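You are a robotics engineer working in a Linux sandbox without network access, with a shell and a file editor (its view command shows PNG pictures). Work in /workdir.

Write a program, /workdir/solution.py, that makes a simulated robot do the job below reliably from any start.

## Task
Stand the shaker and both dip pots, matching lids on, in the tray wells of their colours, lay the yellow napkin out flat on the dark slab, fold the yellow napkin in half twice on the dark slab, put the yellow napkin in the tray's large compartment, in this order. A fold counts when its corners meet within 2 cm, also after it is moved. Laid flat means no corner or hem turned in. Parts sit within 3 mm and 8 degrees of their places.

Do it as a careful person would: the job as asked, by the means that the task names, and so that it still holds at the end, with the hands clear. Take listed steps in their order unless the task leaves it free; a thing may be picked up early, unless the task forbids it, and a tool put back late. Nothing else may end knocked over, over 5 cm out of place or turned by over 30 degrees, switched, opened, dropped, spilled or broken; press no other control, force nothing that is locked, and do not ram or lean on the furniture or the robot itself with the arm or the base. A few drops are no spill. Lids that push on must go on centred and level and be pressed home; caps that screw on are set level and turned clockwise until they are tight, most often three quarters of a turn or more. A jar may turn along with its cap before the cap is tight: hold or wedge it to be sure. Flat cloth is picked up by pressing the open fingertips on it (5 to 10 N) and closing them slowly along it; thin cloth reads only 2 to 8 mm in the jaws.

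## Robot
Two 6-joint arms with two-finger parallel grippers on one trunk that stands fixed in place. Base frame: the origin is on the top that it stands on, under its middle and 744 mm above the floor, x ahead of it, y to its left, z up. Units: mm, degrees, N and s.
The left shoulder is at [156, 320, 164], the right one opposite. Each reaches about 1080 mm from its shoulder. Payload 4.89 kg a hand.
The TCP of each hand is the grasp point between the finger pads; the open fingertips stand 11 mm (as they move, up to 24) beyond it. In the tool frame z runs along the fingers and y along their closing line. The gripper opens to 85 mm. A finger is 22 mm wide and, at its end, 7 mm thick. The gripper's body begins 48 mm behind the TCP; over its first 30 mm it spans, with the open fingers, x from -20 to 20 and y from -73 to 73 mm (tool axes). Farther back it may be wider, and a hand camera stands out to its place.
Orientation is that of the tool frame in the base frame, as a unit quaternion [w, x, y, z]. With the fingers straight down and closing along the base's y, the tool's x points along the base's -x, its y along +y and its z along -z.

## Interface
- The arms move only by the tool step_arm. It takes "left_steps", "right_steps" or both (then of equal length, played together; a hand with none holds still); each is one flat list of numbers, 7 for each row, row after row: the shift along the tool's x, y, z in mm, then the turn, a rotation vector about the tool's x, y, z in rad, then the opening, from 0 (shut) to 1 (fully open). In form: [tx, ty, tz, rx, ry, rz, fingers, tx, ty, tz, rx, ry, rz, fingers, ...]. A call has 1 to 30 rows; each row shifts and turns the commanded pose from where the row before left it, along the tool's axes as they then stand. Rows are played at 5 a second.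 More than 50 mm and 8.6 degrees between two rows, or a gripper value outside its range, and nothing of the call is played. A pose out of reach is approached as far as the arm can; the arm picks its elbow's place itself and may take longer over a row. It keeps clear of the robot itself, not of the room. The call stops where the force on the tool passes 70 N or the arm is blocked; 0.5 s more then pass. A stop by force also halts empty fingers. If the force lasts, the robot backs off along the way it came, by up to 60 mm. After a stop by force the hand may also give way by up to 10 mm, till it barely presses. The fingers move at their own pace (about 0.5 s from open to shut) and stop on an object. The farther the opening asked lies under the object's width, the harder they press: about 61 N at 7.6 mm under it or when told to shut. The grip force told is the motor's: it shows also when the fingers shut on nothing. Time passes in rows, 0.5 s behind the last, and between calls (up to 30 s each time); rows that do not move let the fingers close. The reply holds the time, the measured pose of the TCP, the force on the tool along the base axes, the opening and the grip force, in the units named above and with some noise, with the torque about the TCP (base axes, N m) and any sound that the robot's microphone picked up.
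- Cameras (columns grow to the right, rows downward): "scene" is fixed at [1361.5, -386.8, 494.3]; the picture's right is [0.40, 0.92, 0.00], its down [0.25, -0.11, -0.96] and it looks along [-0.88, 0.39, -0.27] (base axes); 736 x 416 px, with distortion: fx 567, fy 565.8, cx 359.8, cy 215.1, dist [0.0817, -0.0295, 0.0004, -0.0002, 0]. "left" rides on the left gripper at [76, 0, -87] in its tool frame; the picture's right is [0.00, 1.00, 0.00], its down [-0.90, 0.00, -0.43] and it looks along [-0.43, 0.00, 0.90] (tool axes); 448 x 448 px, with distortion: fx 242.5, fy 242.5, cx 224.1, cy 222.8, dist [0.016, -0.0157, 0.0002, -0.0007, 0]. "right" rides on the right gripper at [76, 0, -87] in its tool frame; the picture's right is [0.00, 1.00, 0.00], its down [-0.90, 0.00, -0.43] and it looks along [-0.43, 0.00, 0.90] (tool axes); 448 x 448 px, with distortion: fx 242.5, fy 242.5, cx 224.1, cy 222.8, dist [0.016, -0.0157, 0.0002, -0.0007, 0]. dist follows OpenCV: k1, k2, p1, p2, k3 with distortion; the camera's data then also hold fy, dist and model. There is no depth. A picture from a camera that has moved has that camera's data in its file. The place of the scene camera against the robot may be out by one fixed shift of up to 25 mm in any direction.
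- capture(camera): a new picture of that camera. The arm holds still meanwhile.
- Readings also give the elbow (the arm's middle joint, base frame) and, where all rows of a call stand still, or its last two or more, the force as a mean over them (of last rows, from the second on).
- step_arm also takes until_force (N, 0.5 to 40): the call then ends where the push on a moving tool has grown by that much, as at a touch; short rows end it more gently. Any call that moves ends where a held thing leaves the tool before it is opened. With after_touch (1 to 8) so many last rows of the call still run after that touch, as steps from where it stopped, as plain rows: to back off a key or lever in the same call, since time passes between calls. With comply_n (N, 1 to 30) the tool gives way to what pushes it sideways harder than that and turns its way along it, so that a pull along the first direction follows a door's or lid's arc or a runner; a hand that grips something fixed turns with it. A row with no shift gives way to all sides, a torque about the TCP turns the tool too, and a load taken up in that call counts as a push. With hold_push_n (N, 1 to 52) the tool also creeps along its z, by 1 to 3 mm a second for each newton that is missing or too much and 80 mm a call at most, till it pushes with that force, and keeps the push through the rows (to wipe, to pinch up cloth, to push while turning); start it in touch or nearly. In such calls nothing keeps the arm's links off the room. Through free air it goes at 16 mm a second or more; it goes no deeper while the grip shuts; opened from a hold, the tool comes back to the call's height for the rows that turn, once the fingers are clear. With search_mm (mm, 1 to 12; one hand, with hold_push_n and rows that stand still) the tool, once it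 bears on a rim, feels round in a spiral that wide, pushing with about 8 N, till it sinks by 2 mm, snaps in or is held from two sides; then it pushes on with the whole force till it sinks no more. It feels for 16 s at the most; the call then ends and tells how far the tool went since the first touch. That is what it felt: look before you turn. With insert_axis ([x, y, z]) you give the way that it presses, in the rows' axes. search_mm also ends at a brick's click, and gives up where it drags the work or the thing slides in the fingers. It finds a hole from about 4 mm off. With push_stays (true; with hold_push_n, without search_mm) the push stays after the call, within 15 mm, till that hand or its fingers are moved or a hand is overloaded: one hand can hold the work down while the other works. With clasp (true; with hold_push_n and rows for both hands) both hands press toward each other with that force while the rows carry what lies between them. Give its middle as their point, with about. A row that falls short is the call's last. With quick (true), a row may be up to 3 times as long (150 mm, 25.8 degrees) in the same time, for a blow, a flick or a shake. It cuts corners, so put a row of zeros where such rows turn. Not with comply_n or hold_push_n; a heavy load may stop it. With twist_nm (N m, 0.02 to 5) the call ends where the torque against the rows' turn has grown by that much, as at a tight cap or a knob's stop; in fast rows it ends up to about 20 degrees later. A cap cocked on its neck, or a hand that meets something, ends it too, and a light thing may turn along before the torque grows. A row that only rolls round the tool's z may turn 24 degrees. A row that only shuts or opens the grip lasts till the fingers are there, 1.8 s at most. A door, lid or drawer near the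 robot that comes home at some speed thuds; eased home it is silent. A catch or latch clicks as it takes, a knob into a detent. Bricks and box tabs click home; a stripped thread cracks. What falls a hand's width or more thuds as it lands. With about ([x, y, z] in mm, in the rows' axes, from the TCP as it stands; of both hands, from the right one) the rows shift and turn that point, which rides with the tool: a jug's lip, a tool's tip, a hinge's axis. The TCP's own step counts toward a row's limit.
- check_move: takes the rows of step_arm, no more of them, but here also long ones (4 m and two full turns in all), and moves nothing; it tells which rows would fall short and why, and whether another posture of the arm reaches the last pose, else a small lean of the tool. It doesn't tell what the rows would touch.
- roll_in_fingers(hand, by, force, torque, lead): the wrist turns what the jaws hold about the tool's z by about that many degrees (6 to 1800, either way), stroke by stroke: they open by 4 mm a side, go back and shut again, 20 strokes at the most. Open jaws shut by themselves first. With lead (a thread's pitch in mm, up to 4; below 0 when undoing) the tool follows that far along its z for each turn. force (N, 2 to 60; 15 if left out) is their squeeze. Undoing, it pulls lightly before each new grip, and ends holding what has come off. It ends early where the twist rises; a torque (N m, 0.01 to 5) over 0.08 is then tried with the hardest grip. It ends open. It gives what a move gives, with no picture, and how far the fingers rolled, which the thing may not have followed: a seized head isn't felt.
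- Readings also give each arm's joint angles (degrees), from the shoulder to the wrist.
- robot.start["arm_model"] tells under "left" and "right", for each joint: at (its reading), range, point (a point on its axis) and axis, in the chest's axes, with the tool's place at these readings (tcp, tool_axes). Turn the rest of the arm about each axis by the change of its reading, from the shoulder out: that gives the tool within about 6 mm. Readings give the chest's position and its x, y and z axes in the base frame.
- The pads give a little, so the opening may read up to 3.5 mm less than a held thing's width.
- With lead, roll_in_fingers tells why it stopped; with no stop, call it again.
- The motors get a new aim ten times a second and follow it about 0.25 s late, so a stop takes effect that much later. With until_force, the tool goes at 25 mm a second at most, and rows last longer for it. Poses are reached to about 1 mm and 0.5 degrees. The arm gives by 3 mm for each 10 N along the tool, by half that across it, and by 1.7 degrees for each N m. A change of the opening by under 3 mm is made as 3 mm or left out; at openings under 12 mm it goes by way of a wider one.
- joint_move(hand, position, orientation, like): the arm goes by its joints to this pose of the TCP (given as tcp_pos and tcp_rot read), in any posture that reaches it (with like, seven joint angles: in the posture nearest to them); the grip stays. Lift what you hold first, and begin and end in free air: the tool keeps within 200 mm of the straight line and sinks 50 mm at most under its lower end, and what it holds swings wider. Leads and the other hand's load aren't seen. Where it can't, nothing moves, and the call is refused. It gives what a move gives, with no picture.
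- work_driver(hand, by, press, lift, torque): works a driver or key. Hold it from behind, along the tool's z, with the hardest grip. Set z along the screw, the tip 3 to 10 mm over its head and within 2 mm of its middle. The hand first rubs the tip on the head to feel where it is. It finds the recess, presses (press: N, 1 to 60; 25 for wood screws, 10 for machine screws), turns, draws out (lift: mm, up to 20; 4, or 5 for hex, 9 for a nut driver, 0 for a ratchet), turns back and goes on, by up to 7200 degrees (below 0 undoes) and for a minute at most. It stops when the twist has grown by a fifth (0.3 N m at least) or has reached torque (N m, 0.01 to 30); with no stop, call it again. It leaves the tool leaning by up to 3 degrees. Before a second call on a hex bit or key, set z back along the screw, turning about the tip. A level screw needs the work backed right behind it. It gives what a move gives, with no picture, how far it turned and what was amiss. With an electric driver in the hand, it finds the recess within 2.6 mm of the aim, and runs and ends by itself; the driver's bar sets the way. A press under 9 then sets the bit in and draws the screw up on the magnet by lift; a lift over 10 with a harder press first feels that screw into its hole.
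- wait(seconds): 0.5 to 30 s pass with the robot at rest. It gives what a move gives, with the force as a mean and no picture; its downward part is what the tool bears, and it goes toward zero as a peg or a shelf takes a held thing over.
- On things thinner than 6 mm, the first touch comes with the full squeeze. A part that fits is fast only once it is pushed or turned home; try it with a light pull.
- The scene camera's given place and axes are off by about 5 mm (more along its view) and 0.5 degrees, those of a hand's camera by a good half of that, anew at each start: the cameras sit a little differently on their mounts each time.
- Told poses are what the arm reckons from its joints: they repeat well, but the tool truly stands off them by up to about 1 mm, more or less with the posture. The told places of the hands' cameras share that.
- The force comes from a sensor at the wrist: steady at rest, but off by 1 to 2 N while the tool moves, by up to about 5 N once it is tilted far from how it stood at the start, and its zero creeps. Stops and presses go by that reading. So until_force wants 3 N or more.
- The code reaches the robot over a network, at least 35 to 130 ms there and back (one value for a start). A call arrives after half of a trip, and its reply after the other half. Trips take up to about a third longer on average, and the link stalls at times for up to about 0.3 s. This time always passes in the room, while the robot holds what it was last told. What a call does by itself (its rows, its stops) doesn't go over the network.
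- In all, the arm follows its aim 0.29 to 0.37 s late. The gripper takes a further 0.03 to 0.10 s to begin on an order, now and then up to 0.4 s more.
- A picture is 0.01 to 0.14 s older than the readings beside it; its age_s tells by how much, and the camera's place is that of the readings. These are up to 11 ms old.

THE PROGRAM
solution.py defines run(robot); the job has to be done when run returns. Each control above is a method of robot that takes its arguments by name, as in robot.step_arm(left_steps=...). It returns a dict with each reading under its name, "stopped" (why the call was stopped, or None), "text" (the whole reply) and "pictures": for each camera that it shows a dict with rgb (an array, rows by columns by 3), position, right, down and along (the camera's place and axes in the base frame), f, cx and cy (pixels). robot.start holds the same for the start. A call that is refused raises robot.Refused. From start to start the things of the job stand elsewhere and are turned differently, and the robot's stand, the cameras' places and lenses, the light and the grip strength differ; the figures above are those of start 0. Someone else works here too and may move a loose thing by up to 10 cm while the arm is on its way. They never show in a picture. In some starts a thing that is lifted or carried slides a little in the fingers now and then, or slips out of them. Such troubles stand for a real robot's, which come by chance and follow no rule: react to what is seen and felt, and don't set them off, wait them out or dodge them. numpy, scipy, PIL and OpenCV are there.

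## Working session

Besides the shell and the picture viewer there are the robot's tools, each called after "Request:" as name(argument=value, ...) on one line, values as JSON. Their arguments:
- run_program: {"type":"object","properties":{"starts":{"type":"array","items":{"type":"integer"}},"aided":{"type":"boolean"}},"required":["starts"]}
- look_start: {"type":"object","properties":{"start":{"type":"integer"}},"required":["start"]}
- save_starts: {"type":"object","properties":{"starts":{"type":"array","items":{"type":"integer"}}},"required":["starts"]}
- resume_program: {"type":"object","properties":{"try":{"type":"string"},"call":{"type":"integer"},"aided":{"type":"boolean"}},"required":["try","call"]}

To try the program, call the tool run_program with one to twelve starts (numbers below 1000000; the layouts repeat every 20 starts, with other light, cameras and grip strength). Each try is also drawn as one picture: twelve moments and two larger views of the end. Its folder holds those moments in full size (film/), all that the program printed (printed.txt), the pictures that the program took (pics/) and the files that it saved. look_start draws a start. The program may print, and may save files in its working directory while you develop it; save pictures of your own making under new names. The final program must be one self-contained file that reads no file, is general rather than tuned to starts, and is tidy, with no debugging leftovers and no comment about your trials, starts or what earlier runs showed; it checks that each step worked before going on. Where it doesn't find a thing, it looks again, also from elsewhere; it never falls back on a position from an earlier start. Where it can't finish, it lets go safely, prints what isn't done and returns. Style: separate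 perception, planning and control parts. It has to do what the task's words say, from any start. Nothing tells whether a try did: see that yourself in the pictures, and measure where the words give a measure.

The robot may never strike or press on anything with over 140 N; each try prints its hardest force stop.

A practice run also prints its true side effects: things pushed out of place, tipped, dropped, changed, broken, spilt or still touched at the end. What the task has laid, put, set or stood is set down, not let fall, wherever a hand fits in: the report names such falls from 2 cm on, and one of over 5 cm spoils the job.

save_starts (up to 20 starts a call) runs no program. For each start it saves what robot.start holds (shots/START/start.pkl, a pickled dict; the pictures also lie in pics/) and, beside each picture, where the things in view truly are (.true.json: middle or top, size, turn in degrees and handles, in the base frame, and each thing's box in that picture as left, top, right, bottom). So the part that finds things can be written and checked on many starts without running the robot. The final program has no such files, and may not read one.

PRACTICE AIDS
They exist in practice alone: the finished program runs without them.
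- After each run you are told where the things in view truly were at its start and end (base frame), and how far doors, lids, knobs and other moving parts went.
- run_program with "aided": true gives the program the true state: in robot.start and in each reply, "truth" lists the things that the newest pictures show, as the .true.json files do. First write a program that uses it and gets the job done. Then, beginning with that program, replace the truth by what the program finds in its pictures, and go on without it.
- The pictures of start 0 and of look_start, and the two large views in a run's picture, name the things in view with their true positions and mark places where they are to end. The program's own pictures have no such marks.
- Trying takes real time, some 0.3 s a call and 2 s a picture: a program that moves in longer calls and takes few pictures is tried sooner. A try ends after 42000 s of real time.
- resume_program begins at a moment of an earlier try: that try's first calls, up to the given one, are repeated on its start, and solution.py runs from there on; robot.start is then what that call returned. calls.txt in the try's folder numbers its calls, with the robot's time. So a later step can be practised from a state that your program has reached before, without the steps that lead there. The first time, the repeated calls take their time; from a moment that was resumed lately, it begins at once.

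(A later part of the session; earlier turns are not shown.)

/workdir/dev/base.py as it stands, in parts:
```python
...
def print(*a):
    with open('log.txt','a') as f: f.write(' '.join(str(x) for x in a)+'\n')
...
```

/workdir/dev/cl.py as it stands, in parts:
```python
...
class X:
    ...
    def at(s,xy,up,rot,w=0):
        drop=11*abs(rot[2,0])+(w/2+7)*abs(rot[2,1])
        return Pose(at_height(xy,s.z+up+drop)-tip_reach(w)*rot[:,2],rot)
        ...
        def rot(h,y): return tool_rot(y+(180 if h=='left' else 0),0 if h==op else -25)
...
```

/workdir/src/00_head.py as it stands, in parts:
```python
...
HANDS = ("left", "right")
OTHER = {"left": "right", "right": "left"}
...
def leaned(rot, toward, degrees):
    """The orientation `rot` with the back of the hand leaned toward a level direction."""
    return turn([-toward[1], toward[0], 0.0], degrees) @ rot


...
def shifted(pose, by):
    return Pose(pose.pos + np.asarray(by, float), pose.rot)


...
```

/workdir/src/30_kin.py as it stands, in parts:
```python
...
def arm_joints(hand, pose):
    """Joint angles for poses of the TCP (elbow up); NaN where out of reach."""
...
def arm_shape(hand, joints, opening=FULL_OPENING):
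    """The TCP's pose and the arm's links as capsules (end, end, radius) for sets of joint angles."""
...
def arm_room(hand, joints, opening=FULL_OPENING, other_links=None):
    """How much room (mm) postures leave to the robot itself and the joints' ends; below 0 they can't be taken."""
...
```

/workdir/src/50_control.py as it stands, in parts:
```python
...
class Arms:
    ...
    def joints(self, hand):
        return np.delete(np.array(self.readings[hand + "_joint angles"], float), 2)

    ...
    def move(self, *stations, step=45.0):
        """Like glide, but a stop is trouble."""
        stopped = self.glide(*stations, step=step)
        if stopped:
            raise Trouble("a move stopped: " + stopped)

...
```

```bash
cd /workdir && cat dev/harness.py dev/cl.py dev/e13.py dev/mk.sh dev/sum.sh
```

```text
# ---------------- dev harness ----------------
import os, pickle, time, traceback, builtins
def print(*a):
    with open('log.txt','a') as f: f.write(' '.join(str(x) for x in a)+'\n')
def startno(): return int(os.getcwd().split('start')[-1].split('_')[0]) if 'start' in os.getcwd() else 0
def runno(): return int(os.path.basename(os.getcwd()).split('_')[0])
def things(r):
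    t=r.get('truth') or []
    return {x['name']:x for x in (t if isinstance(t,list) else t['things'])}
class Proxy:
    def __init__(s,r):
        s._r=r; s.start=r.start; s.Refused=r.Refused; s.n=0; s.truth=things(r.start); s.npic=0; s.hands=HANDS
    def __getattr__(s,name):
        f=getattr(s._r,name)
        def call(**kw):
            r=f(**kw); s.n+=1
            if name=='check_move':
                if 'every row' not in r['text']: print('   check',r['text'][:200])
                return r
            s.truth.update(things(r)); s.fresh=things(r)
            if name=='capture':
                s.npic+=1
                pickle.dump({'pic':r['pictures'][kw['camera']],'truth':things(r),'cam':kw['camera'],'read':{k:v for k,v in r.items() if k not in('pictures','truth','text')}},open('cap%03d.pk'%s.npic,'wb'))
                print('  #%d cap%03d %s'%(s.n,s.npic,kw['camera']))
            else:
                hs=[h for h in HANDS if h+'_steps' in kw] or HANDS
                print('  #%d t%.1f'%(s.n,r['time']),name[:4],*['%s %s F%s w%.1f g%.0f'%(h[0].upper(),r[h+'_tcp_pos'],r[h+'_ft_force'],r[h+'_width'],r[h+'_grip_force']) for h in hs],(r['stopped'] or '')[:110], r.get('sound') or '')
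            return r
        return call
def save(n,im): cv2.imwrite(n+'.png',im[...,::-1])
def run(robot):
    t0=time.time()
    try: main(Proxy(robot))
    except Exception:
        print(traceback.format_exc()); builtins.print('EXC',traceback.format_exc()[-300:])
    print('real',round(time.time()-t0))
# cloth experiment helpers
def project(pic,P):
    d=np.asarray(P,float)-pic['position']
    z=d@pic['along']; x=d@pic['right']/z; y=d@pic['down']/z
    k1,k2,p1,p2,k3=pic['dist']; r2=np.minimum(x*x+y*y,2.2); g=1+k1*r2+k2*r2*r2
    u=x*g+2*p1*x*y+p2*(r2+2*x*x); v=y*g+p1*(r2+2*y*y)+2*p2*x*y
    return np.stack([np.where(z>1,u*pic['f']+pic['cx'],-1e4),np.where(z>1,v*pic['fy']+pic['cy'],-1e4)],-1)
def ortho(pic,c,z,half=240,res=1.0):
    a=np.arange(-half,half,res)
    X,Y=np.meshgrid(c[0]+a,c[1]+a,indexing='ij')
    uv=project(pic,np.stack([X,Y,np.full_like(X,z)],-1)).astype(np.float32)
    return cv2.remap(np.asarray(pic['rgb']),uv[...,0],uv[...,1],cv2.INTER_LINEAR)
class X:
    def __init__(s,robot,S=None):
        s.r=robot; s.a=Arms(robot)
        t=robot.truth.get('dark slab'); s.S=np.array(t['top'] if S is None else S,float); s.z=s.S[2]
    def park(s,h): return Pose(np.array([420,400*(1 if h=='left' else -1),300.]),tool_rot(0))
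    def top(s,name):
        a=s.a
        a.move({h:shifted(a.aim[h],[0,0,max(0,120-a.aim[h].pos[2])]) for h in HANDS})
        a.move({'left':(s.park('left'),85),'right':(Pose(np.array([s.S[0]+60,s.S[1],380]),tool_rot(0,20)),85)})
        pic=a.picture('right'); im=ortho(pic,s.S,s.z); t=s.r.truth['yellow napkin']; C=np.array(t['own_corners'])
        s.im=im.copy()
        for c in C: cv2.circle(im,(int(c[1]-s.S[1]+240),int(c[0]-s.S[0]+240)),3,(255,0,0),1)
        save(name,im); print(name,C.tolist(),'top',t['top_z'],'open',t['lies_open'],{k:v for k,v in t.items() if k not in('name','centre','corners','own_corners','top_z','lies_open','box')})
        return C[:,:2]
    def mask(s):
        im=cv2.GaussianBlur(s.im,(0,0),1).astype(float); y=((im[...,0]+im[...,1])/2-im[...,2])/(im.sum(-1)/3+10)
        lab,n=ndimage.label(y>0.45); return ndimage.binary_fill_holes(lab==1+np.argmax(np.bincount(lab[80:-80,80:-80].ravel())[1:]))
    def contour(s):
        c=max(cv2.findContours(s.mask().astype(np.uint8),cv2.RETR_EXTERNAL,cv2.CHAIN_APPROX_NONE)[0],key=len)[:,0,::-1]
        return c+s.S[:2]-240.
    def at(s,xy,up,rot,w=0):
        drop=11*abs(rot[2,0])+(w/2+7)*abs(rot[2,1])
        return Pose(at_height(xy,s.z+up+drop)-tip_reach(w)*rot[:,2],rot)
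    def pinch(s,G,w0=38,f=5,tag='',up=7):
        a=s.a
        a.move({h:(s.at(xy,45,R,w0),w0) for h,(xy,R) in G.items()},{h:s.at(xy,up,R,w0) for h,(xy,R) in G.items()},step=30)
        for h in G: a.touch(h,up+6)
        Z=[round(float(a.pose(h).pos[2]-s.at(*G[h][:1],0,G[h][1],w0).pos[2]),1) for h in G]
        P={h:shifted(a.aim[h],[0,0,-f*0.36]) for h in G}
        a.play({h:[(P[h],w0)]*2+[(shifted(P[h],-P[h].rot[:,2]*(tip_reach(0)-tip_reach(w0))*t),0) for t in(.9,1)] for h in G}); F=[round(float(a.force(h)[2]),1) for h in G]
        a.move({h:shifted(a.aim[h],[0,0,12]) for h in G})
        print('pinch',tag,[(h[0],a.width(h),a.readings[h+'_grip_force']) for h in G],F,Z)
        return [a.width(h) for h in G]
    def taut(s,most=40):
        a=s.a; v=unit((a.aim['left'].pos-a.aim['right'].pos)*[1,1,0]); d0=span(a.aim['left'].pos,a.aim['right'].pos)
        st=a.glide({'left':shifted(a.aim['left'],v*most/2),'right':shifted(a.aim['right'],-v*most/2)},step=2,until_force=3)
        print('taut',round(d0),round(span(a.aim['left'].pos,a.aim['right'].pos)),bool(st),a.force('left'),a.force('right'),a.width('left'),a.width('right'))
        tip=lambda h:a.aim[h].pos+23.7*a.aim[h].rot[:,2]
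        return span(tip('left'),tip('right'))-6
    def inside(s,P):
        m=s.mask(); i=np.clip(np.round(np.asarray(P)-s.S[:2]+240).astype(int),0,479); return m[i[...,0],i[...,1]]
    def yaws(s,h,stations,other=None):
        """best of the two hand turns for a list of (xy, up, yaw)"""
        best=[]
        for flip in(0,180):
            q=arm_joints(h,stack([s.at(xy,up,tool_rot(y+flip)) for xy,up,y in stations]))
            best.append((arm_room(h,q,38).min()-1000*(abs(np.diff(q[:,5])).max(initial=0)>170)-0.2*abs(q[0,5]),flip))
        return max(best)[1]
    def turn_to(s,G):
        """joint-space transit"""
        a=s.a; Q={h:(a.joints(h),arm_joints(h,P)) for h,P in G.items()}
        n=int(max(abs(q1-q0).max() for q0,q1 in Q.values())/3.5)+2
        paths={}
        for h,(q0,q1) in Q.items():
            P=arm_shape(h,np.linspace(q0,q1,n+1)[1:])[0]; paths[h]=[Pose(p,r) for p,r in zip(*P)]
        idx=list(range(1,n,2))+[n-1]
        a.move(*[{h:paths[h][i] for h in G} for i in idx],step=49)
def refpts(C):
    a=np.array([353+276j,160-44j]); q=C[[1,3],0]+1j*C[[1,3],1]; r=(q[1]-q[0])/(a[1]-a[0]); r/=abs(r)
    f=lambda z:(lambda w:np.array([w.real,w.imag]))(q[0]+r*(z-a[0]))
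    return f(179+260j),f(365+160j)
def lay(x,pos,rot,d,travel,hang,end_up=4,shallow=70,dip=30,lean=0,end_lean=0,step=20):
    """pos: end xy per hand; d: direction of travel"""
    a=x.a
    st=lambda back,up,l:{h:x.at(pos[h]-d*back,up,leaned(rot[h],d,l)) for h in pos}
    a.move(st(travel,hang+20,lean),step=30); a.wait(1); a.picture('scene')
    a.move(st(travel-10,hang+2,lean),st(travel-10-shallow,hang-dip,lean),st(25,22,end_lean),st(0,end_up,end_lean),step=step)
def unpinch(x,pos,R,d,f=3,w=38,drag=28):
    a=x.a
    if f:
        for h in pos: a.touch(h,10)
        a.play({h:[(a.aim[h],0)]*3+[(shifted(a.aim[h],np.append(d*drag*t,0)),w) for t in np.arange(1,7)/6] for h in pos},hold_push_n=f)
    else: a.grip({h:w for h in pos})
    a.move({h:shifted(a.aim[h],[0,0,40]) for h in pos},step=20)
def flatten1(x,side=320):
    a=x.a; C=x.top('t0'); F2,F0=refpts(C); S=x.S[:2]
    ur=unit(F2-C[2]); c=left_of(ur); pr=C[2]+c*(10+19)+ur*18
    u=unit(F2-C[1]); pl=C[1]+u*15+left_of(u)*27
    D=side-33-30
    yl=bearing(u); yr=bearing(ur); dl=wrap(270-bearing(u)); dr=wrap(90-bearing(ur))
    el=S+[-115,D/2]; er=S+[-115,-D/2]
    yl+=x.yaws('left',[(pl,0,yl),(S+[0,D/2],300,yl+dl),(el,0,yl+dl)]); yr+=x.yaws('right',[(pr,0,yr),(S+[0,-D/2],300,yr+dr),(er,0,yr+dr)])
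    x.turn_to({'right':x.at(pr,120,tool_rot(yr))})
    if not 0.6<x.pinch({'right':(pr,tool_rot(yr))},tag='c2')[0]<2.6: raise Trouble('c2')
    p2=F2+unit(C[3]-F2)*80; Rr=leaned(tool_rot(yr+dr),unit(p2-pl),15)
    a.move({'right':x.at(pr,35,tool_rot(yr))},{'right':x.at(p2,55,Rr)},step=25)
    x.turn_to({'left':x.at(pl,120,tool_rot(yl))}); a.picture('left'); c1=np.array(x.r.truth['yellow napkin']['own_corners'][1][:2]); pl=pl+c1-C[1]
    if x.pinch({'left':(pl,tool_rot(yl))},tag='c1')[0]<0.6: raise Trouble('c1')
    a.move({'left':x.at(pl,150,tool_rot(yl)),'right':x.at(p2,150,Rr)},step=30)
    R={'left':tool_rot(yl+dl),'right':tool_rot(yr+dr)}
    a.move({'left':x.at(S+[60,D/2],340,R['left']),'right':x.at(S+[60,-D/2],340,R['right'])},step=30)
    D=x.taut(60); end={'left':S+[-105,D/2],'right':S+[-105,-D/2]}; d=np.array([-1.,0])
    lay(x,end,R,d,330,side-46)
    unpinch(x,end,R,d,f=0)
def relay(x,sg,name,f=3,**kw):
    a=x.a; S=x.S[:2]; Q=fitquad(x.contour())
    if 'mock' in os.getcwd(): Q=S+np.array([[160,160],[160,-160],[-160,160],[-160,-160.]])
    hem=Q[np.argsort(-sg*Q[:,0])[:2]]; cl,cr=hem[np.argsort(-hem[:,1])]
    v=unit(cl-cr); d=sg*np.array([v[1],-v[0]]); pos={}
    for h,c,i in(('left',cl,-v),('right',cr,v)):
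        opts=sorted(itertools.product(range(0,50,2),repeat=2),key=lambda o:o[0]+o[1])
        for o in opts:
            p=c+i*(14+o[0])-d*(27+o[1])
            if 'mock' in os.getcwd() or x.inside([p+i*j+d*k for j in(-12,12) for k in(-26,25)]).all(): break
        pos[h]=p; print('offset',h,o)
    y=bearing(v); D=span(*pos.values()); e=np.array([sg,0.]); mid=S+[15+sg*115,0]
    Y={h:x.yaws(h,[(pos[h],0,y),(mid+[0,k*D/2],0,90)]) for h,k in(('left',1),('right',-1))}
    x.turn_to({h:x.at(pos[h],120,tool_rot(y+Y[h])) for h in pos})
    if min(x.pinch({h:(pos[h],tool_rot(y+Y[h])) for h in pos},tag=name))<0.6:
        a.grip({h:38 for h in pos}); x.top(name); return
    R={h:tool_rot(90+Y[h]) for h in pos}
    a.move({h:x.at(mid-e*80+[0,k*D/2],200,R[h]) for h,k in(('left',1),('right',-1))},step=30)
    D=x.taut(60); end={h:mid+[0,k*D/2] for h,k in(('left',1),('right',-1))}
    lay(x,end,R,e,310,275,lean=20 if sg>0 else 0,**kw)
    unpinch(x,end,R,e,f=f); x.top(name)
def stretch(x,name,f=3,inset=32,out=34):
    a=x.a; Q=fitquad(x.contour())
    if 'mock' in os.getcwd(): Q=x.S[:2]+np.array([[160,160],[160,-160],[-160,-160],[-160,160.]])
    for i in(0,1):
        pair=Q[[i,i+2]]; cl,cr=pair[np.argsort(-pair[:,1])]; v=unit(cl-cr); G={}
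        for h,c,o in(('left',cl,v),('right',cr,-v)):
            p=c-o*inset
            for _ in range(20):
                if x.inside([p+o*10+left_of(o)*k for k in(-9,9)]).all() or 'mock' in os.getcwd(): break
                p=p-o*3
            y=bearing(o)+90; G[h]=(p,tool_rot(y+x.yaws(h,[(p,0,y)])),o)
        x.turn_to({h:x.at(p,100,R) for h,(p,R,o) in G.items()})
        a.move({h:(x.at(p,6,R),0) for h,(p,R,o) in G.items()},step=30)
        for h in G: a.touch(h,12)
        a.play({h:[(a.aim[h],0)]*3+[(shifted(a.aim[h],np.append(o*out*t,0)),0) for t in np.arange(1,9)/8] for h,(p,R,o) in G.items()},hold_push_n=f)
        a.move({h:shifted(a.aim[h],[0,0,100]) for h in G})
    x.top(name)
def meet(x):
    C=np.array(x.r.truth['yellow napkin']['own_corners']); print('dist',{(i,j):int(np.linalg.norm(C[i]-C[j])) for i in range(4) for j in range(i) if np.linalg.norm(C[i]-C[j])<100})
def let_go(x,hands,d):
    a=x.a; a.grip({h:14 for h in hands}); a.move({h:shifted(a.aim[h],-30*a.aim[h].rot[:,2]) for h in hands},{h:shifted(a.aim[h],-30*a.aim[h].rot[:,2]+[0,0,40]) for h in hands},step=12)
def fold1(x,name,swing=75,end_lean=35,**kw):
    a=x.a; S=x.S[:2]; Q=fitquad(x.contour())
    if 'mock' in os.getcwd(): Q=x.S[:2]+np.array([[160,160],[160,-160],[-160,-160],[-160,160.]])
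    M=(Q+np.roll(Q,1,0))/2; ml,mr=M[np.argmax(M[:,1])],M[np.argmin(M[:,1])]; v=unit(ml-mr); y=bearing(v); print('sides',np.linalg.norm(Q-np.roll(Q,1,0),axis=1).round())
    pos={'left':ml-v*14,'right':mr+v*14}; D=span(*pos.values()); c=S+[25,0]; v2=heading(90-swing); d=left_of(v2)
    K={'left':1,'right':-1}; Y={h:x.yaws(h,[(pos[h],0,y),(c+v2*K[h]*D/2,0,90-swing)]) for h in pos}
    x.turn_to({h:x.at(pos[h],120,tool_rot(y+Y[h])) for h in pos})
    if min(x.pinch({h:(pos[h],tool_rot(y+Y[h])) for h in pos},tag=name))<0.6: raise Trouble('fold1 pinch')
    a.move({h:x.at(pos[h],180,tool_rot(y+Y[h])) for h in pos},step=20); D=x.taut(30)
    m=(ml+mr)/2
    a.move(*[{h:x.at(m+(c-m)*t+heading(y+(90-swing-y)*t)*K[h]*D/2,180,tool_rot(y+(90-swing-y)*t+Y[h])) for h in pos} for t in np.arange(1,13)/12])
    end={h:c+d*85+v2*K[h]*D/2 for h in pos}
    lay(x,end,{h:tool_rot(90-swing+Y[h]) for h in pos},d,210,141,end_up=6,shallow=60,end_lean=end_lean,step=12,**kw)
    let_go(x,pos,d); x.top(name); meet(x)
def fold2(x,name,variants,end_lean=35):
    a=x.a; S=x.S[:2]
    for n,(inset,w0,f) in enumerate(variants):
        Q=fitquad(x.contour()); C=np.array(x.r.truth['yellow napkin']['own_corners'])[:,:2]
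        if 'mock' in os.getcwd(): Q=x.S[:2]+np.array([[160,80],[160,-80],[-160,-80],[-160,80.]])
        M=(Q+np.roll(Q,1,0))/2; L=np.linalg.norm(Q-np.roll(Q,1,0),axis=1); M=M[np.argsort(-L)[:2]]; ml,mr=M[np.argsort(-M[:,1])]; v=unit(ml-mr); y=bearing(v)
        op='left' if span(C.mean(0),ml)<span(C.mean(0),mr) else 'right'; K={'left':1,'right':-1}
        pos={'left':ml-v*(inset if op=='left' else 22),'right':mr+v*(inset if op=='right' else 22)}
        def rot(h,y): return tool_rot(y+(180 if h=='left' else 0),0 if h==op else -25)
        x.turn_to({h:x.at(pos[h]+v*K[h]*60,100,rot(h,y)) for h in pos})
        w=x.pinch({op:(pos[op],rot(op,y))},w0,f,tag=name+str((op,inset,w0,f)))[0]
        if w>2.5 or 'mock' in os.getcwd(): break
        a.move({op:x.at(pos[op],5,rot(op,y))}); unpinch(x,{op:0},None,v*0,f=3,w=w0,drag=0); x.top(name+'_%d'%n)
    else: raise Trouble('no two layers')
    o=OTHER[op]; x.pinch({o:(pos[o],rot(o,y))},w0,5,tag='closed side')
    a.move({h:x.at(pos[h],180,rot(h,y)) for h in pos},step=20); D=x.taut(20); d=-left_of(v); c=(ml+mr)/2
    end={h:c+d*70+v*K[h]*D/2 for h in pos}
    lay(x,end,{h:rot(h,y) for h in pos},d,210,160-w0/2,end_up=7,shallow=60,end_lean=end_lean,step=12)
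    let_go(x,pos,d); x.top(name); meet(x); return d
def carry(x,name,d,w0=44,edge=-5,f=5,end_lean=35):
    a=x.a; S=x.S[:2]; Q=fitquad(x.contour()); M=(Q+np.roll(Q,1,0))/2; i=np.argmax(M@d); d=unit(M[i]-M.mean(0)); p=M[i]-d*(edge+w0/2)
    if 'mock' in os.getcwd(): p=S
    y=bearing(d)+90; y+=x.yaws('left',[(p,0,y)]); R=tool_rot(y); a.move({'right':x.park('right')})
    x.turn_to({'left':x.at(p,100,R)}); x.pinch({'left':(p,R)},w0,f,tag=name+str((w0,edge,f)),up=14)
    a.move({'left':x.at(p,100,R)},step=20)
    lay(x,{'left':S+d*70},{'left':R},d,200,160-w0/2,end_up=7,shallow=50,end_lean=end_lean,step=12)
    let_go(x,['left'],d); x.top(name); meet(x)
def fitquad(P):
    """rough: min area rect then edge lines"""
    box=cv2.boxPoints(cv2.minAreaRect(P.astype(np.float32))).astype(float); 
    if np.cross(np.append(box[1]-box[0],0),np.append(box[2]-box[1],0))[2]<0: box=box[::-1]
    for it in range(3):
        L=[]
        for i in range(4):
            p,q=box[i],box[(i+1)%4]; u=unit(q-p); l=np.linalg.norm(q-p); t=(P-p)@u; n=(P-p)@left_of(u)
            sel=(t>0.08*l)&(t<0.92*l)&(abs(n)<[45,15,8][it])
            vx,vy,x0,y0=cv2.fitLine(P[sel].astype(np.float32),cv2.DIST_L1,0,.01,.01).ravel(); L.append((np.array([x0,y0]),np.array([vx,vy])))
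        box=np.array([L[i][0]+L[i][1]*np.linalg.solve(np.c_[L[i][1],-L[i-1][1]],L[i-1][0]-L[i][0])[0] for i in range(4)])
    return box
def main(robot):
    x=X(robot); a=x.a; k=runno()%4
    x.top('t0')
    fold1(x,'t5')
    V=[(14,38,5),(14,50,9),(4,38,6),(8,60,8)]
    d=fold2(x,'t6',V[k:]+V[:k]); carry(x,'t7',d); carry(x,'t8',d,w0=60,edge=-8)
#!/bin/bash
# usage: dev/mk.sh files...   builds solution.py from src (control part) + harness + files
cd /workdir; cat src/00_head.py src/30_kin.py src/50_control.py dev/harness.py "$@" > solution.py; python3 -m py_compile solution.py
#!/bin/bash
# dev/sum.sh RUN : short log + montage of t*.png per start (one row each)
cd /workdir; for d in runs/$1_*; do echo "== $d"; grep -vE "^  #|^    |^  File|^Traceback|^   check" $d/log.txt | sed -E 's/\[\[.*\]\] top/top/; s/pinch /P /; s/[(),{}]//g; s/'"'"'//g; s/\[[- 0-9.]*\] \[[- 0-9.]*\] ([0-9.]+ [0-9.]+)$/\1/' | tr '\n' '|' | cut -c1-${2:-1500}; echo; done
python3 - $1 ${3:-0.42} <<'P'
import sys,glob,cv2,numpy as np,os
sc=float(sys.argv[2]); rows=[]
for d in sorted(glob.glob(f'runs/{sys.argv[1]}_*')):
    r=[]
    for f in sorted(glob.glob(d+'/t*.png'),key=os.path.getmtime):
        if f.endswith('t0.png'): continue
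        i=cv2.resize(cv2.imread(f),None,fx=sc,fy=sc,interpolation=cv2.INTER_AREA); cv2.putText(i,d.split('start')[-1]+' '+os.path.basename(f)[:-4],(2,12),0,0.4,(255,255,0)); r.append(i)
    n=int(1900/(480*sc))
    for k in range(0,len(r),n): rows.append(np.hstack(r[k:k+n]))
w=max(r.shape[1] for r in rows); cv2.imwrite('/tmp/m.png',np.vstack([np.pad(r,((0,0),(0,w-r.shape[1]),(0,0))) for r in rows]))
P
```

```bash
cd /workdir && cat dev/mock.py dev/summ.py && python3 dev/summ.py | head -80 && cat shots/0/pics/000_scene.true.json | head -c 5000
```

```text
"""kinematic mock: python3 dev/mock.py START [resume_cap.pk] -> runs solution.py in /tmp/mock/000_startS, pictures faked from a flat ortho texture"""
import sys,os,pickle,json,numpy as np,runpy,cv2,glob
from scipy.spatial.transform import Rotation as Rot
S=int(sys.argv[1]); st=pickle.load(open(f'/workdir/shots/{S%20}/start.pkl','rb')); T={}
for c in('scene','left','right'): T.update({t['name']:t for t in json.load(open(f'/workdir/shots/{S%20}/pics/000_{c}.true.json'))['things']})
tex=st['pictures']['scene']
if len(sys.argv)>2:
    d=pickle.load(open(sys.argv[2],'rb')); st.update(d['read']); T.update(d['truth']); tex=d['pic']
st['truth']=list(T.values()); z0=T['salsa pot']['foot_top_z'][0] if 'salsa pot' in T else -5
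G=runpy.run_path('/workdir/solution.py')
class R:
    class Refused(Exception): pass
    def __init__(s):
        s.start=st; s.t=0; s.P={h:(np.array(st[h+'_tcp_pos']),Rot.from_quat(np.roll(st[h+'_tcp_rot'],-1)).as_matrix()) for h in('left','right')}; s.w={h:st[h+'_width'] for h in s.P}; s.minroom=999
    def rep(s,stopped=None):
        r={'time':s.t,'stopped':stopped,'text':'every row is in reach','truth':st['truth']}
        for h,(p,M) in s.P.items():
            q=G['arm_joints'](h,G['Pose'](p,M))
            r.update({h+'_tcp_pos':p.round(1).tolist(),h+'_tcp_rot':np.roll(Rot.from_matrix(M).as_quat(),1).tolist(),h+'_ft_force':[0,0,0],h+'_width':max(s.w[h],1.8),h+'_grip_force':0 if s.w[h]>5 else 30,h+'_joint angles':np.insert(q,2,0).tolist()})
        return r
    def step_arm(s,left_steps=None,right_steps=None,**kw):
        A={h:np.reshape(v,(-1,7)) for h,v in(('left',left_steps),('right',right_steps)) if v is not None}; n=len(list(A.values())[0]); assert 1<=n<=30 and all(len(v)==n for v in A.values())
        for i in range(n):
            for h,v in A.items():
                r=v[i]; assert np.linalg.norm(r[:3])<=50 and np.degrees(np.linalg.norm(r[3:6]))<=8.6 and 0<=r[6]<=1,r
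                p,M=s.P[h]; s.P[h]=(p+M@r[:3],M@Rot.from_rotvec(r[3:6]).as_matrix()); s.w[h]=r[6]*85
                if s.P[h][0][2]+G['tip_reach'](s.w[h])*M[2,2]<z0-4 and 'until_force' not in kw: print('LOW',h,s.t,s.P[h][0])
            q={h:G['arm_joints'](h,G['Pose'](*s.P[h])) for h in s.P}
            for h in A:
                o=G['OTHER'][h]; room=G['arm_room'](h,q[h],s.w[h],G['arm_shape'](o,q[o],s.w[o])[1])
                if room<min(0,s.minroom-5): s.minroom=room; print('ROOM',round(float(room)),h,round(s.t,1),s.P[h][0].round(),q[h].round())
            s.t+=.2
            if 'until_force' in kw and min(s.P[h][0][2] for h in A)<z0+24: return s.rep('force changed')
        s.t+=.6; s.minroom=999; return s.rep()
    def wait(s,seconds): s.t+=seconds; return s.rep()
    def check_move(s,**kw): return s.rep()
    def capture(s,camera):
        pic=dict(st['pictures'][camera])
        if camera!='scene':
            p,M=s.P[camera]; pic.update(position=p+M@[76,0,-87],right=M[:,1],down=M@[-.9026,0,-.4305],along=M@[-.4305,0,.9026])
            v,u=np.mgrid[:448,:448]; d=pic['along']+((u-pic['cx'])/pic['f'])[...,None]*pic['right']+((v-pic['cy'])/pic['f'])[...,None]*pic['down']
            X=pic['position']+d*((z0-pic['position'][2])/np.minimum(d[...,2],-1e-3))[...,None]-tex['position']; z=X@tex['along']
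            pic['rgb']=cv2.remap(np.asarray(tex['rgb']),(X@tex['right']/z*tex['f']+tex['cx']).astype('f'),(X@tex['down']/z*tex['f']+tex['cy']).astype('f'),1)
        return dict(s.rep(),pictures={camera:pic})
d=f'/tmp/mock/000_start{S}'; os.makedirs(d,exist_ok=True); os.chdir(d)
for f in glob.glob('*'): os.remove(f)
r=R(); G['run'](r); print('mock done',S,round(r.t))
import json,pickle,numpy as np
for s in range(20):
    t=json.load(open(f'shots/{s}/pics/000_scene.true.json'))['things']
    d=pickle.load(open(f'shots/{s}/start.pkl','rb'))
    print('==',s,d['left_tcp_pos'],d['right_tcp_pos'],d['pictures']['scene']['position'],d['pictures']['scene']['along'],d['chest position'])
    for x in t:
        if 'corners' in x: print('  ',x['name'],x['centre'],x['own_corners'],x['top_z'],x['lies_open'])
        elif 'top' in x: print('  ',x['name'],x['top'],x['size'],x['yaw'])
        else: print('  ',x['name'],x['centre'],x['size'],x['yaw'],x['tilt'],x['foot_top_z'])
== 0 [418.9, 578.7, 270.3] [653.6, -282.3, 271.4] [1361.5 -386.8  494.3] [-0.8806  0.3874 -0.2729] [0.0, 0.3, 163.9]
   bamboo tasting tray [371.0, 497.0, 5.0] [229.0, 314.0, 19.0] -59.0 0 [-4.0, 15.0]
   salsa pot [-82.0, -144.0, 16.0] [53.0, 53.0, 40.0] 50.0 0 [-4.0, 36.0]
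   salsa pot lid [80.0, -99.0, 8.0] [53.0, 53.0, 26.0] -134.0 0 [-4.0, 21.0]
   guacamole pot [105.0, -299.0, 16.0] [53.0, 53.0, 40.0] -128.0 0 [-4.0, 36.0]
   guacamole pot lid [194.0, -242.0, 8.0] [53.0, 53.0, 26.0] -53.0 0 [-4.0, 21.0]
   pepper shaker [-87.0, 60.0, 24.0] [48.0, 48.0, 57.0] -142.0 0 [-4.0, 53.0]
   yellow napkin [242.0, 128.0, 1.0] [[304.0, 209.0, -3.0], [441.0, 174.0, -4.0], [328.0, 133.0, -2.0], [105.0, 13.0, -3.0]] 21.0 0.43
   dark slab [222.0, 125.0, -4.0] [420.0, 420.0] -122.0
   tray's large compartment [335.0, 476.0, 1.0] [215.0, 217.0] -59.0
== 1 [490.6, 520.1, 286.2] [474.4, 16.6, 286.2] [ 937.2 -526.1  487. ] [-0.6503  0.6075 -0.4562] [0.0, 0.1, 163.8]
   bamboo tasting tray [312.0, 471.0, 7.0] [237.0, 326.0, 20.0] -170.0 0 [-3.0, 17.0]
   salsa pot [359.0, -258.0, 18.0] [55.0, 55.0, 41.0] -30.0 0 [-3.0, 38.0]
   salsa pot lid [431.0, -149.0, 10.0] [55.0, 55.0, 27.0] -138.0 0 [-3.0, 24.0]
   guacamole pot [449.0, -337.0, 18.0] [55.0, 55.0, 41.0] 132.0 0 [-3.0, 38.0]
   guacamole pot lid [229.0, -128.0, 10.0] [55.0, 55.0, 27.0] 9.0 0 [-3.0, 24.0]
   pepper shaker [187.0, -247.0, 27.0] [49.0, 49.0, 59.0] 53.0 0 [-3.0, 56.0]
   yellow napkin [213.0, 129.0, 2.0] [[220.0, 231.0, -2.0], [353.0, 276.0, -3.0], [281.0, 181.0, 0.0], [160.0, -44.0, -3.0]] 23.0 0.43
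   dark slab [284.0, 98.0, -3.0] [420.0, 420.0] -92.0
   tray's large compartment [304.0, 514.0, 3.0] [223.0, 225.0] -170.0
== 2 [571.2, 534.1, 306.9] [474.1, -24.7, 335.1] [1131.2  327.3  577.3] [-0.8875 -0.1563 -0.4336] [-0.0, -0.0, 164.0]
   bamboo tasting tray [295.0, 448.0, 7.0] [226.0, 311.0, 19.0] 180.0 0 [-2.0, 17.0]
   salsa pot [378.0, -238.0, 18.0] [53.0, 53.0, 40.0] -100.0 0 [-2.0, 38.0]
   salsa pot lid [160.0, -249.0, 11.0] [53.0, 53.0, 25.0] -72.0 0 [-2.0, 23.0]
   guacamole pot [115.0, -133.0, 18.0] [53.0, 53.0, 40.0] -111.0 0 [-2.0, 38.0]
   guacamole pot lid [216.0, -370.0, 11.0] [53.0, 53.0, 25.0] 45.0 0 [-2.0, 23.0]
   pepper shaker [18.0, -190.0, 26.0] [47.0, 47.0, 57.0] 72.0 0 [-2.0, 55.0]
   yellow napkin [248.0, 85.0, 4.0] [[270.0, 184.0, -1.0], [409.0, 209.0, -1.0], [324.0, 126.0, 1.0], [172.0, -79.0, -1.0]] 24.0 0.43
   dark slab [269.0, 64.0, -2.0] [420.0, 420.0] -101.0
   tray's large compartment [296.0, 490.0, 4.0] [213.0, 215.0] 180.0
== 3 [587.6, 496.2, 313.1] [437.6, -507.5, 302.9] [1186.3 -397.7  331.6] [-0.8922  0.3975 -0.2142] [-0.1, -0.1, 164.0]
   bamboo tasting tray [333.0, 426.0, 7.0] [256.0, 352.0, 21.0] 80.0 0 [-4.0, 17.0]
   salsa pot [157.0, -191.0, 18.0] [60.0, 60.0, 45.0] -175.0 0 [-4.0, 41.0]
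   salsa pot lid [303.0, -176.0, 10.0] [60.0, 60.0, 29.0] 78.0 0 [-4.0, 25.0]
   guacamole pot [440.0, -232.0, 18.0] [60.0, 60.0, 45.0] -1.0 0 [-4.0, 41.0]
   guacamole pot lid [411.0, -432.0, 10.0] [60.0, 60.0, 29.0] 34.0 0 [-4.0, 25.0]
   pepper shaker [313.0, -323.0, 28.0] [53.0, 53.0, 64.0] 124.0 0 [-4.0, 60.0]
   yellow napkin [249.0, 75.0, 1.0] [[246.0, 177.0, -3.0], [375.0, 234.0, -4.0], [313.0, 133.0, -1.0], [217.0, -102.0, -3.0]] 22.0 0.44
   dark slab [300.0, 54.0, -4.0] [420.0, 420.0] -93.0
   tray's large compartment [380.0, 419.0, 2.0] [241.0, 243.0] 80.0
== 4 [531.8, 521.3, 240.1] [557.2, -65.7, 246.6] [1289.4   19.6  406.7] [-0.9558  0.0776 -0.2837] [-0.1, -0.1, 164.0]
   bamboo tasting tray [379.0, 457.0, 5.0] [249.0, 342.0, 21.0] 152.0 0 [-5.0, 16.0]
   salsa pot [67.0, -159.0, 17.0] [58.0, 58.0, 44.0] -101.0 0 [-5.0, 39.0]
   salsa pot lid [173.0, -348.0, 9.0] [58.0, 58.0, 28.0] -137.0 0 [-5.0, 23.0]
   guacamole pot [434.0, -200.0, 17.0] [58.0, 58.0, 44.0] -57.0 0 [-5.0, 39.0]
   guacamole pot lid [344.0, -374.0, 9.0] [58.0, 58.0, 28.0] 150.0 0 [-5.0, 23.0]
   pepper shaker [221.0, -188.0, 26.0] [52.0, 52.0, 62.0] -128.0 0 [-5.0, 57.0]
   yellow napkin [263.0, 79.0, 1.0] [[279.0, 180.0, -4.0], [415.0, 213.0, -4.0], [336.0, 127.0, -2.0], [199.0, -89.0, -4.0]] 21.0 0.43
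   dark slab [307.0, 65.0, -5.0] [420.0, 420.0] -96.0
   tray's large compartment [400.0, 498.0, 1.0] [234.0, 236.0] 152.0
== 5 [578.5, 399.0, 300.4] [555.6, -78.5, 294.0] [  823.5 -1038.1   655.3] [-0.45    0.778  -0.4385] [0.1, 0.0, 163.9]
   bamboo tasting tray [463.0, 421.0, 4.0] [249.0, 342.0, 21.0] 165.0 0 [-6.0, 14.0]
   salsa pot [7.0, -131.0, 16.0] [58.0, 58.0, 44.0] -96.0 0 [-6.0, 37.0]
   salsa pot lid [219.0, -428.0, 8.0] [58.0, 58.0, 28.0] 159.0 0 [-6.0, 22.0]
   guacamole pot [333.0, -335.0, 16.0] [58.0, 58.0, 44.0] -44.0 0 [-6.0, 37.0]
   guacamole pot lid [149.0, -209.0, 8.0] [58.0, 58.0, 28.0] 102.0 0 [-6.0, 22.0]
   pepper shaker [407.0, -252.0, 25.0] [52.0, 52.0, 62.0] 47.0 0 [-6.0, 56.0]
   yellow napkin [297.0, 36.0, -1.0] [[315.0, 137.0, -5.0], [452.0, 169.0, -6.0], [372.0, 81.0, -4.0], [227.0, -129.0, -5.0]] 20.0 0.43
   dark slab [318.0, 6.0, -6.0] [420.0, 420.0] -100.0
   tray's large compartment [475.0, 466.0, 0.0] [234.0, 237.0] 165.0
== 6 [411.6, 526.4, 295.2] [473.9, 13.0, 327.1] [1546.7  -42.3  541.5] [-0.9428  0.0712 -0.3257] [-0.0, 0.1, 163.9]
   bamboo tasting tray [334.0, 441.0, -1.0] [224.0, 307.0, 19.0] 90.0 0 [-10.0, 9.0]
   salsa pot [436.0, -158.0, 10.0] [52.0, 52.0, 39.0] 157.0 0 [-10.0, 29.0]
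   salsa pot lid [182.0, -325.0, 3.0] [52.0, 52.0, 25.0] -112.0 0 [-10.0, 15.0]
   guacamole pot [258.0, -238.0, 10.0] [52.0, 52.0, 39.0] -60.0 0 [-10.0, 29.0]
   guacamole pot lid [206.0, -137.0, 3.0] [52.0, 52.0, 25.0] 31.0 0 [-10.0, 15.0]
   pepper shaker [453.0, -391.0, 18.0] [47.0, 47.0, 56.0] 62.0 0 [-10.0, 46.0]
   yellow napkin [376.0, 109.0, -4.0] [[390.0, 211.0, -9.0], [526.0, 248.0, -9.0], [449.0, 157.0, -7.0], [314.0, -60.0, -8.0]] 16.0 0.43
   dark slab [340.0, 89.0, -10.0] [420.0, 420.0] -96.0
   tray's large compartment [375.0, 441.0, -4.0] [210.0, 212.0] 90.0
== 7 [527.0, 193.2, 286.4] [569.9, -199.2, 257.0] [ 623.4 -821.   490.2] [-0.4477  0.7514 -0.4847] [-0.2, -0.2, 164.0]
   bamboo tasting tray [310.0, 314.0, 2.0] [234.0, 322.0, 19.0] 177.0 0 [-8.0, 12.0]
   salsa pot [309.0, -326.0, 13.0] [55.0, 55.0, 41.0] 110.0 0 [-8.0, 33.0]
   salsa pot lid [560.0, -299.0, 5.0] [55.0, 55.0, 26.0] -119.0 0 [-8.0, 18.0]
   guacamole pot [473.0, -299.0, 13.0] [55.0, 55.0, 41.0] 88.0 0 [-8.0, 33.0]
   guacamole pot lid [182.0, -310.0, 5.0] [55.0, 55.0, 26.0] -81.0 0 [-8.0, 18.0]
   pepper shaker [450.0, -438.0, 21.0] [49.0, 49.0, 58.0] -66.0 0 [-8.0, 51.0]
   yellow napkin [313.0, -41.0, -2.0] [[306.0, 61.0, -7.0], [433.0, 124.0, -7.0], [375.0, 20.0, -5.0], [283.0, -219.0, -6.0]] 18.0 0.44
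   dark slab [324.0, -70.0, -8.0] [420.0, 420.0] -88.0
   tray's large compartment [313.0, 358.0, -2.0] [220.0, 222.0] 177.0
{"time_s": 0.0, "things": [{"name": "bamboo tasting tray", "centre": [371.0, 497.0, 5.0], "size": [229.0, 314.0, 19.0], "yaw": -59.0, "tilt": 0, "foot_top_z": [-4.0, 15.0], "box": [451, 241, 616, 303]}, {"name": "salsa pot", "centre": [-82.0, -144.0, 16.0], "size": [53.0, 53.0, 40.0], "yaw": 50.0, "tilt": 0, "foot_top_z": [-4.0, 36.0], "box": [211, 234, 233, 255]}, {"name": "salsa pot lid", "centre": [80.0, -99.0, 8.0], "size": [53.0, 53.0, 26.0], "yaw": -134.0, "tilt": 0, "foot_top_z": [-4.0, 21.0], "box": [243, 258, 265, 272]}, {"name": "guacamole pot", "centre": [105.0, -299.0, 16.0], "size": [53.0, 53.0, 40.0], "yaw": -128.0, "tilt": 0, "foot_top_z": [-4.0, 36.0], "box": [154, 266, 180, 291]}, {"name": "guacamole pot lid", "centre": [194.0, -242.0, 8.0], "size": [53.0, 53.0, 26.0], "yaw": -53.0, "tilt": 0, "foot_top_z": [-4.0, 21.0], "box": [187, 285, 214, 302]}, {"name": "pepper shaker", "centre": [-87.0, 60.0, 24.0], "size": [48.0, 48.0, 57.0], "yaw": -142.0, "tilt": 0, "foot_top_z": [-4.0, 53.0], "box": [295, 221, 304, 241]}, {"name": "yellow napkin", "centre": [242.0, 128.0, 1.0], "corners": [[441.0, 174.0, -4.0], [286.0, 256.0, 4.0], [71.0, 57.0, 4.0], [105.0, 13.0, -3.0]], "top_z": 21.0, "own_corners": [[304.0, 209.0, -3.0], [441.0, 174.0, -4.0], [328.0, 133.0, -2.0], [105.0, 13.0, -3.0]], "lies_open": 0.43, "box": [301, 251, 428, 306]}, {"name": "dark slab", "top": [222.0, 125.0, -4.0], "size": [420.0, 420.0], "yaw": -122.0}, {"name": "tray's large compartment", "top": [335.0, 476.0, 1.0], "size": [215.0, 217.0], "yaw": -59.0}]}Traceback (most recent call last):
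  File "/workdir/dev/summ.py", line 5, in <module>
    print('==',s,d['left_tcp_pos'],d['right_tcp_pos'],d['pictures']['scene']['position'],d['pictures']['scene']['along'],d['chest position'])
    ~~~~~^^^^^^^^^^^^^^^^^^^^^^^^^^^^^^^^^^^^^^^^^^^^^^^^^^^^^^^^^^^^^^^^^^^^^^^^^^^^^^^^^^^^^^^^^^^^^^^^^^^^^^^^^^^^^^^^^^^^^^^^^^^^^^^^^^^^
BrokenPipeError: [Errno 32] Broken pipe
```

View /workdir/start0/pics/000_scene.png

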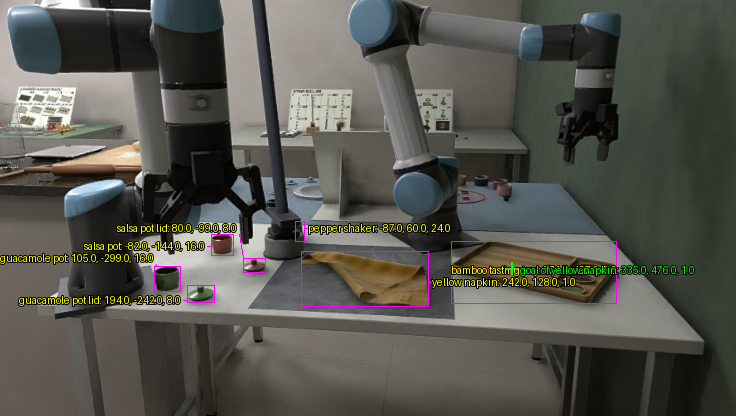

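```bash
cd /workdir && python3 - <<'P'
s=open('dev/cl.py').read()
old="""    st=lambda back,up,l:{h:x.at(pos[h]-d*back,up,leaned(rot[h],d,l)) for h in pos}
"""
new="""    def st(back,up,l):
        out={}
        for h in pos:
            for ll in np.arange(l,-11,-5):
                P=x.at(pos[h]-d*back,up,leaned(rot[h],d,ll))
                if arm_room(h,arm_joints(h,P),14)>3: break
            out[h]=P
        return out
"""
assert old in s
open('dev/cl.py','w').write(s.replace(old,new))
P
dev/mk.sh dev/cl.py dev/e13.py; ls runs/013_start5/*.pk | tail -3; grep -n "#49\|#48\|#50" runs/013_start5/log.txt; python3 dev/mock.py 5; python3 dev/mock.py 53; python3 dev/mock.py 78; tail -5 /tmp/mock/000_start5/log.txt
```

```text
runs/013_start5/cap007.pk
runs/013_start5/cap008.pk
runs/013_start5/cap009.pk
57:  #48 t94.4 step L [420.4, 400.4, 299.9] F[-0.7, 0.1, -0.5] w85.2 g0 R [378.2, 5.1, 380.2] F[0.3, -0.7, -0.6] w85.2 g0  
58:  #49 cap006 right
62:  #50 t98.2 step L [201.7, 143.7, 137.9] F[-0.2, 0.4, -0.2] w85.2 g0 R [207.5, -151.3, 137.6] F[-0.4, 0.1, -0.3] w85.2 g0  
ROOM -2 left 25.6 [474. 126.  34.] [   4.   18.  138.  169.   57. -157.]
ROOM -10 left 25.8 [472. 134.  29.] [   3.   18.  139.  169.   57. -159.]
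ROOM -18 left 26.0 [470. 142.  23.] [   1.   19.  140.  170.   57. -160.]
ROOM -18 left 26.8 [470. 142.  23.] [   1.   19.  140.  170.   57. -160.]
ROOM -24 left 27.8 [469. 148.  32.] [   1.   17.  140.  167.   56. -161.]
ROOM -29 left 28.0 [467. 153.  40.] [  -0.   14.  140.  165.   56. -162.]
ROOM -34 left 28.2 [466. 159.  48.] [  -1.   12.  141.  163.   56. -163.]
ROOM -22 left 29.8 [466. 159. 120.] [  -1.    0.  137.  147.   56. -163.]
mock done 5 124
ROOM -11 left 25.6 [462. 132.  44.] [   3.   15.  140.  167.   57. -158.]
ROOM -20 left 25.8 [459. 140.  39.] [   2.   15.  141.  167.   57. -160.]
ROOM -28 left 26.0 [457. 148.  34.] [   1.   15.  142.  168.   56. -161.]
ROOM -37 left 26.2 [455. 156.  28.] [  -1.   15.  143.  168.   56. -163.]
ROOM -37 left 27.0 [455. 156.  28.] [  -1.   15.  143.  168.   56. -163.]
ROOM -42 left 28.0 [454. 162.  37.] [  -2.   13.  143.  166.   56. -164.]
ROOM -48 left 28.2 [452. 167.  45.] [  -2.   11.  143.  163.   56. -165.]
ROOM -53 left 28.4 [451. 173.  53.] [  -3.    9.  143.  160.   56. -166.]
ROOM -39 left 30.0 [451. 173. 120.] [  -3.   -3.  139.  144.   56. -166.]
ROOM -16 left 30.8 [449. 184. 129.] [  -5.   -6.  141.  145.   57. -158.]
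mock done 53 124
ROOM -7 left 25.6 [474. 132.  31.] [   3.   18.  138.  169.   57. -158.]
ROOM -15 left 25.8 [472. 140.  26.] [   2.   18.  139.  169.   57. -160.]
ROOM -24 left 26.0 [470. 148.  20.] [   1.   19.  140.  170.   56. -161.]
ROOM -24 left 26.8 [470. 148.  20.] [   1.   19.  140.  170.   56. -161.]
ROOM -29 left 27.8 [469. 154.  29.] [  -0.   17.  141.  167.   56. -162.]
ROOM -35 left 28.0 [467. 159.  37.] [  -1.   15.  141.  165.   56. -163.]
ROOM -40 left 28.2 [466. 165.  45.] [  -2.   13.  141.  163.   56. -164.]
ROOM -26 left 29.8 [466. 165. 120.] [  -2.   -0.  137.  146.   56. -164.]
ROOM -3 left 30.6 [463. 176. 129.] [  -3.   -3.  138.  146.   57. -157.]
mock done 78 123
  #72 t124.0 step L [420.0, 400.0, 300.0] F[0, 0, 0] w85.0 g0 R [378.0, 6.0, 380.0] F[0, 0, 0] w85.0 g0  
  #73 cap009 right
t8 [[315.0, 137.0, -5.0], [452.0, 169.0, -6.0], [372.0, 81.0, -4.0], [227.0, -129.0, -5.0]] top 20.0 open 0.43 {}
dist {(2, 0): 79}
real 4
```

```bash
cd /workdir && python3 - <<'P'
s=open('dev/cl.py').read()
i=s.index("    def st(back,up,l):"); j=s.index("    a.move(st(travel,hang+20,lean)")
new="""    def st(back,up,l):
        for ls in sorted(itertools.product(np.arange(l,-11,-5),repeat=len(pos)),key=lambda v:-sum(v)):
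            out={h:x.at(pos[h]-d*back,up,leaned(rot[h],d,ll)) for h,ll in zip(pos,ls)}
            ok=True
            for dz in(0,100):
                q={h:arm_joints(h,shifted(out[h],[0,0,dz]-out[h].rot[:,2]*dz*.3)) if h in pos else a.joints(h) for h in HANDS}
                ok=ok and all(arm_room(h,q[h],14,arm_shape(OTHER[h],q[OTHER[h]],14)[1])>3 for h in pos)
            if ok: break
        if l: print('lean',[int(v) for v in ls])
        return out
"""
open('dev/cl.py','w').write(s[:i]+new+s[j:])
P
dev/mk.sh dev/cl.py dev/e13.py;  python3 dev/mock.py 5; python3 dev/mock.py 53; python3 dev/mock.py 78; grep lean /tmp/mock/000_start5/log.txt
```

```text
mock done 5 124
ROOM -3 left 28.2 [452. 167.  45.] [  -2.   11.  143.  163.   56. -165.]
mock done 53 124
mock done 78 123
lean [35, 35]
lean [35, 25]
lean [35, 35]
lean [35, 35]
lean [35]
lean [35]
lean [35]
lean [35]
```

Request:
resume_program(try="013_start5", call=49, aided=true)

```text
start 5: the program ran to its end; ended at 298 s after 109 calls; force stops 0; side effects: none; picture: runs/016_start5/film.png
truly, at the start (base frame, mm): bamboo tasting tray middle [463.0, 421.0, 4.0], turned 165.0 degrees; salsa pot middle [7.0, -131.0, 16.0], turned -96.0 degrees; salsa pot lid middle [219.0, -428.0, 8.0], turned 159.0 degrees; guacamole pot middle [333.0, -335.0, 16.0], turned -44.0 degrees; guacamole pot lid middle [149.0, -209.0, 8.0], turned 102.0 degrees; pepper shaker middle [407.0, -252.0, 25.0], turned 47.0 degrees; yellow napkin middle [297.0, 36.0, -1.0], its own corners [[315.0, 137.0, -5.0], [452.0, 169.0, -6.0], [372.0, 81.0, -4.0], [227.0, -129.0, -5.0]], 43% lying open; dark slab top [318.0, 6.0, -6.0], turned -100.0 degrees; tray's large compartment top [475.0, 466.0, 0.0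], turned 165.0 degrees
truly, at the end (base frame, mm): bamboo tasting tray middle [463.0, 421.0, 4.0], turned 165.0 degrees; salsa pot middle [7.0, -131.0, 16.0], turned -96.0 degrees; salsa pot lid middle [219.0, -428.0, 8.0], turned 159.0 degrees; guacamole pot middle [333.0, -335.0, 16.0], turned -44.0 degrees; guacamole pot lid middle [149.0, -209.0, 8.0], turned 102.0 degrees; pepper shaker middle [407.0, -252.0, 25.0], turned 47.0 degrees; yellow napkin middle [329.0, 10.0, -1.0], its own corners [[263.0, -84.0, -6.0], [266.0, -84.0, -4.0], [259.0, -74.0, -4.0], [294.0, -59.0, 0.0]], 26% lying open; dark slab top [318.0, 6.0, -6.0], turned -100.0 degrees; tray's large compartment top [475.0, 466.0, 0.0], turned 165.0 degrees
```

Request:
resume_program(try="013_start78", call=49, aided=true)

```text
start 78: the program ran to its end; ended at 213 s after 69 calls; force stops 0; side effects: none; picture: runs/017_start78/film.png
truly, at the start (base frame, mm): bamboo tasting tray middle [356.0, 391.0, 1.0], turned 94.0 degrees; salsa pot middle [228.0, -448.0, 11.0], turned 121.0 degrees; salsa pot lid middle [183.0, -323.0, 4.0], turned 97.0 degrees; guacamole pot middle [460.0, -287.0, 11.0], turned 51.0 degrees; guacamole pot lid middle [235.0, -241.0, 4.0], turned 2.0 degrees; pepper shaker middle [342.0, -363.0, 20.0], turned -177.0 degrees; yellow napkin middle [294.0, 39.0, -4.0], its own corners [[299.0, 141.0, -8.0], [431.0, 189.0, -9.0], [362.0, 92.0, -7.0], [245.0, -135.0, -8.0]], 43% lying open; dark slab top [318.0, 12.0, -9.0], turned -93.0 degrees; tray's large compartment top [400.0, 395.0, -3.0], turned 94.0 degrees
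truly, at the end (base frame, mm): bamboo tasting tray middle [356.0, 391.0, 1.0], turned 94.0 degrees; salsa pot middle [228.0, -448.0, 11.0], turned 121.0 degrees; salsa pot lid middle [183.0, -323.0, 4.0], turned 97.0 degrees; guacamole pot middle [460.0, -287.0, 11.0], turned 51.0 degrees; guacamole pot lid middle [235.0, -241.0, 4.0], turned 2.0 degrees; pepper shaker middle [342.0, -363.0, 20.0], turned -177.0 degrees; yellow napkin middle [353.0, 17.0, -6.0], its own corners [[524.0, -32.0, -9.0], [493.0, -33.0, -9.0], [219.0, -85.0, -6.0], [256.0, -106.0, -4.0]], 49% lying open; dark slab top [318.0, 12.0, -9.0], turned -93.0 degrees; tray's large compartment top [400.0, 395.0, -3.0], turned 94.0 degrees
EXC     ~~~~^^^^^^^^^^^^^^
  File "solution.py", line 562, in main
    d=fold2(x,'t6',V[k:]+V[:k]); carry(x,'t7',d); carry(x,'t8',d,w0=60,edge=-8)
  File "solution.py", line 531, in fold2
    else: raise Trouble('no two layers')
          ^^^^^^^^^^^^^^^^^^^^^^^^^^^^^^
<run_path>.Trouble: no two layers
```

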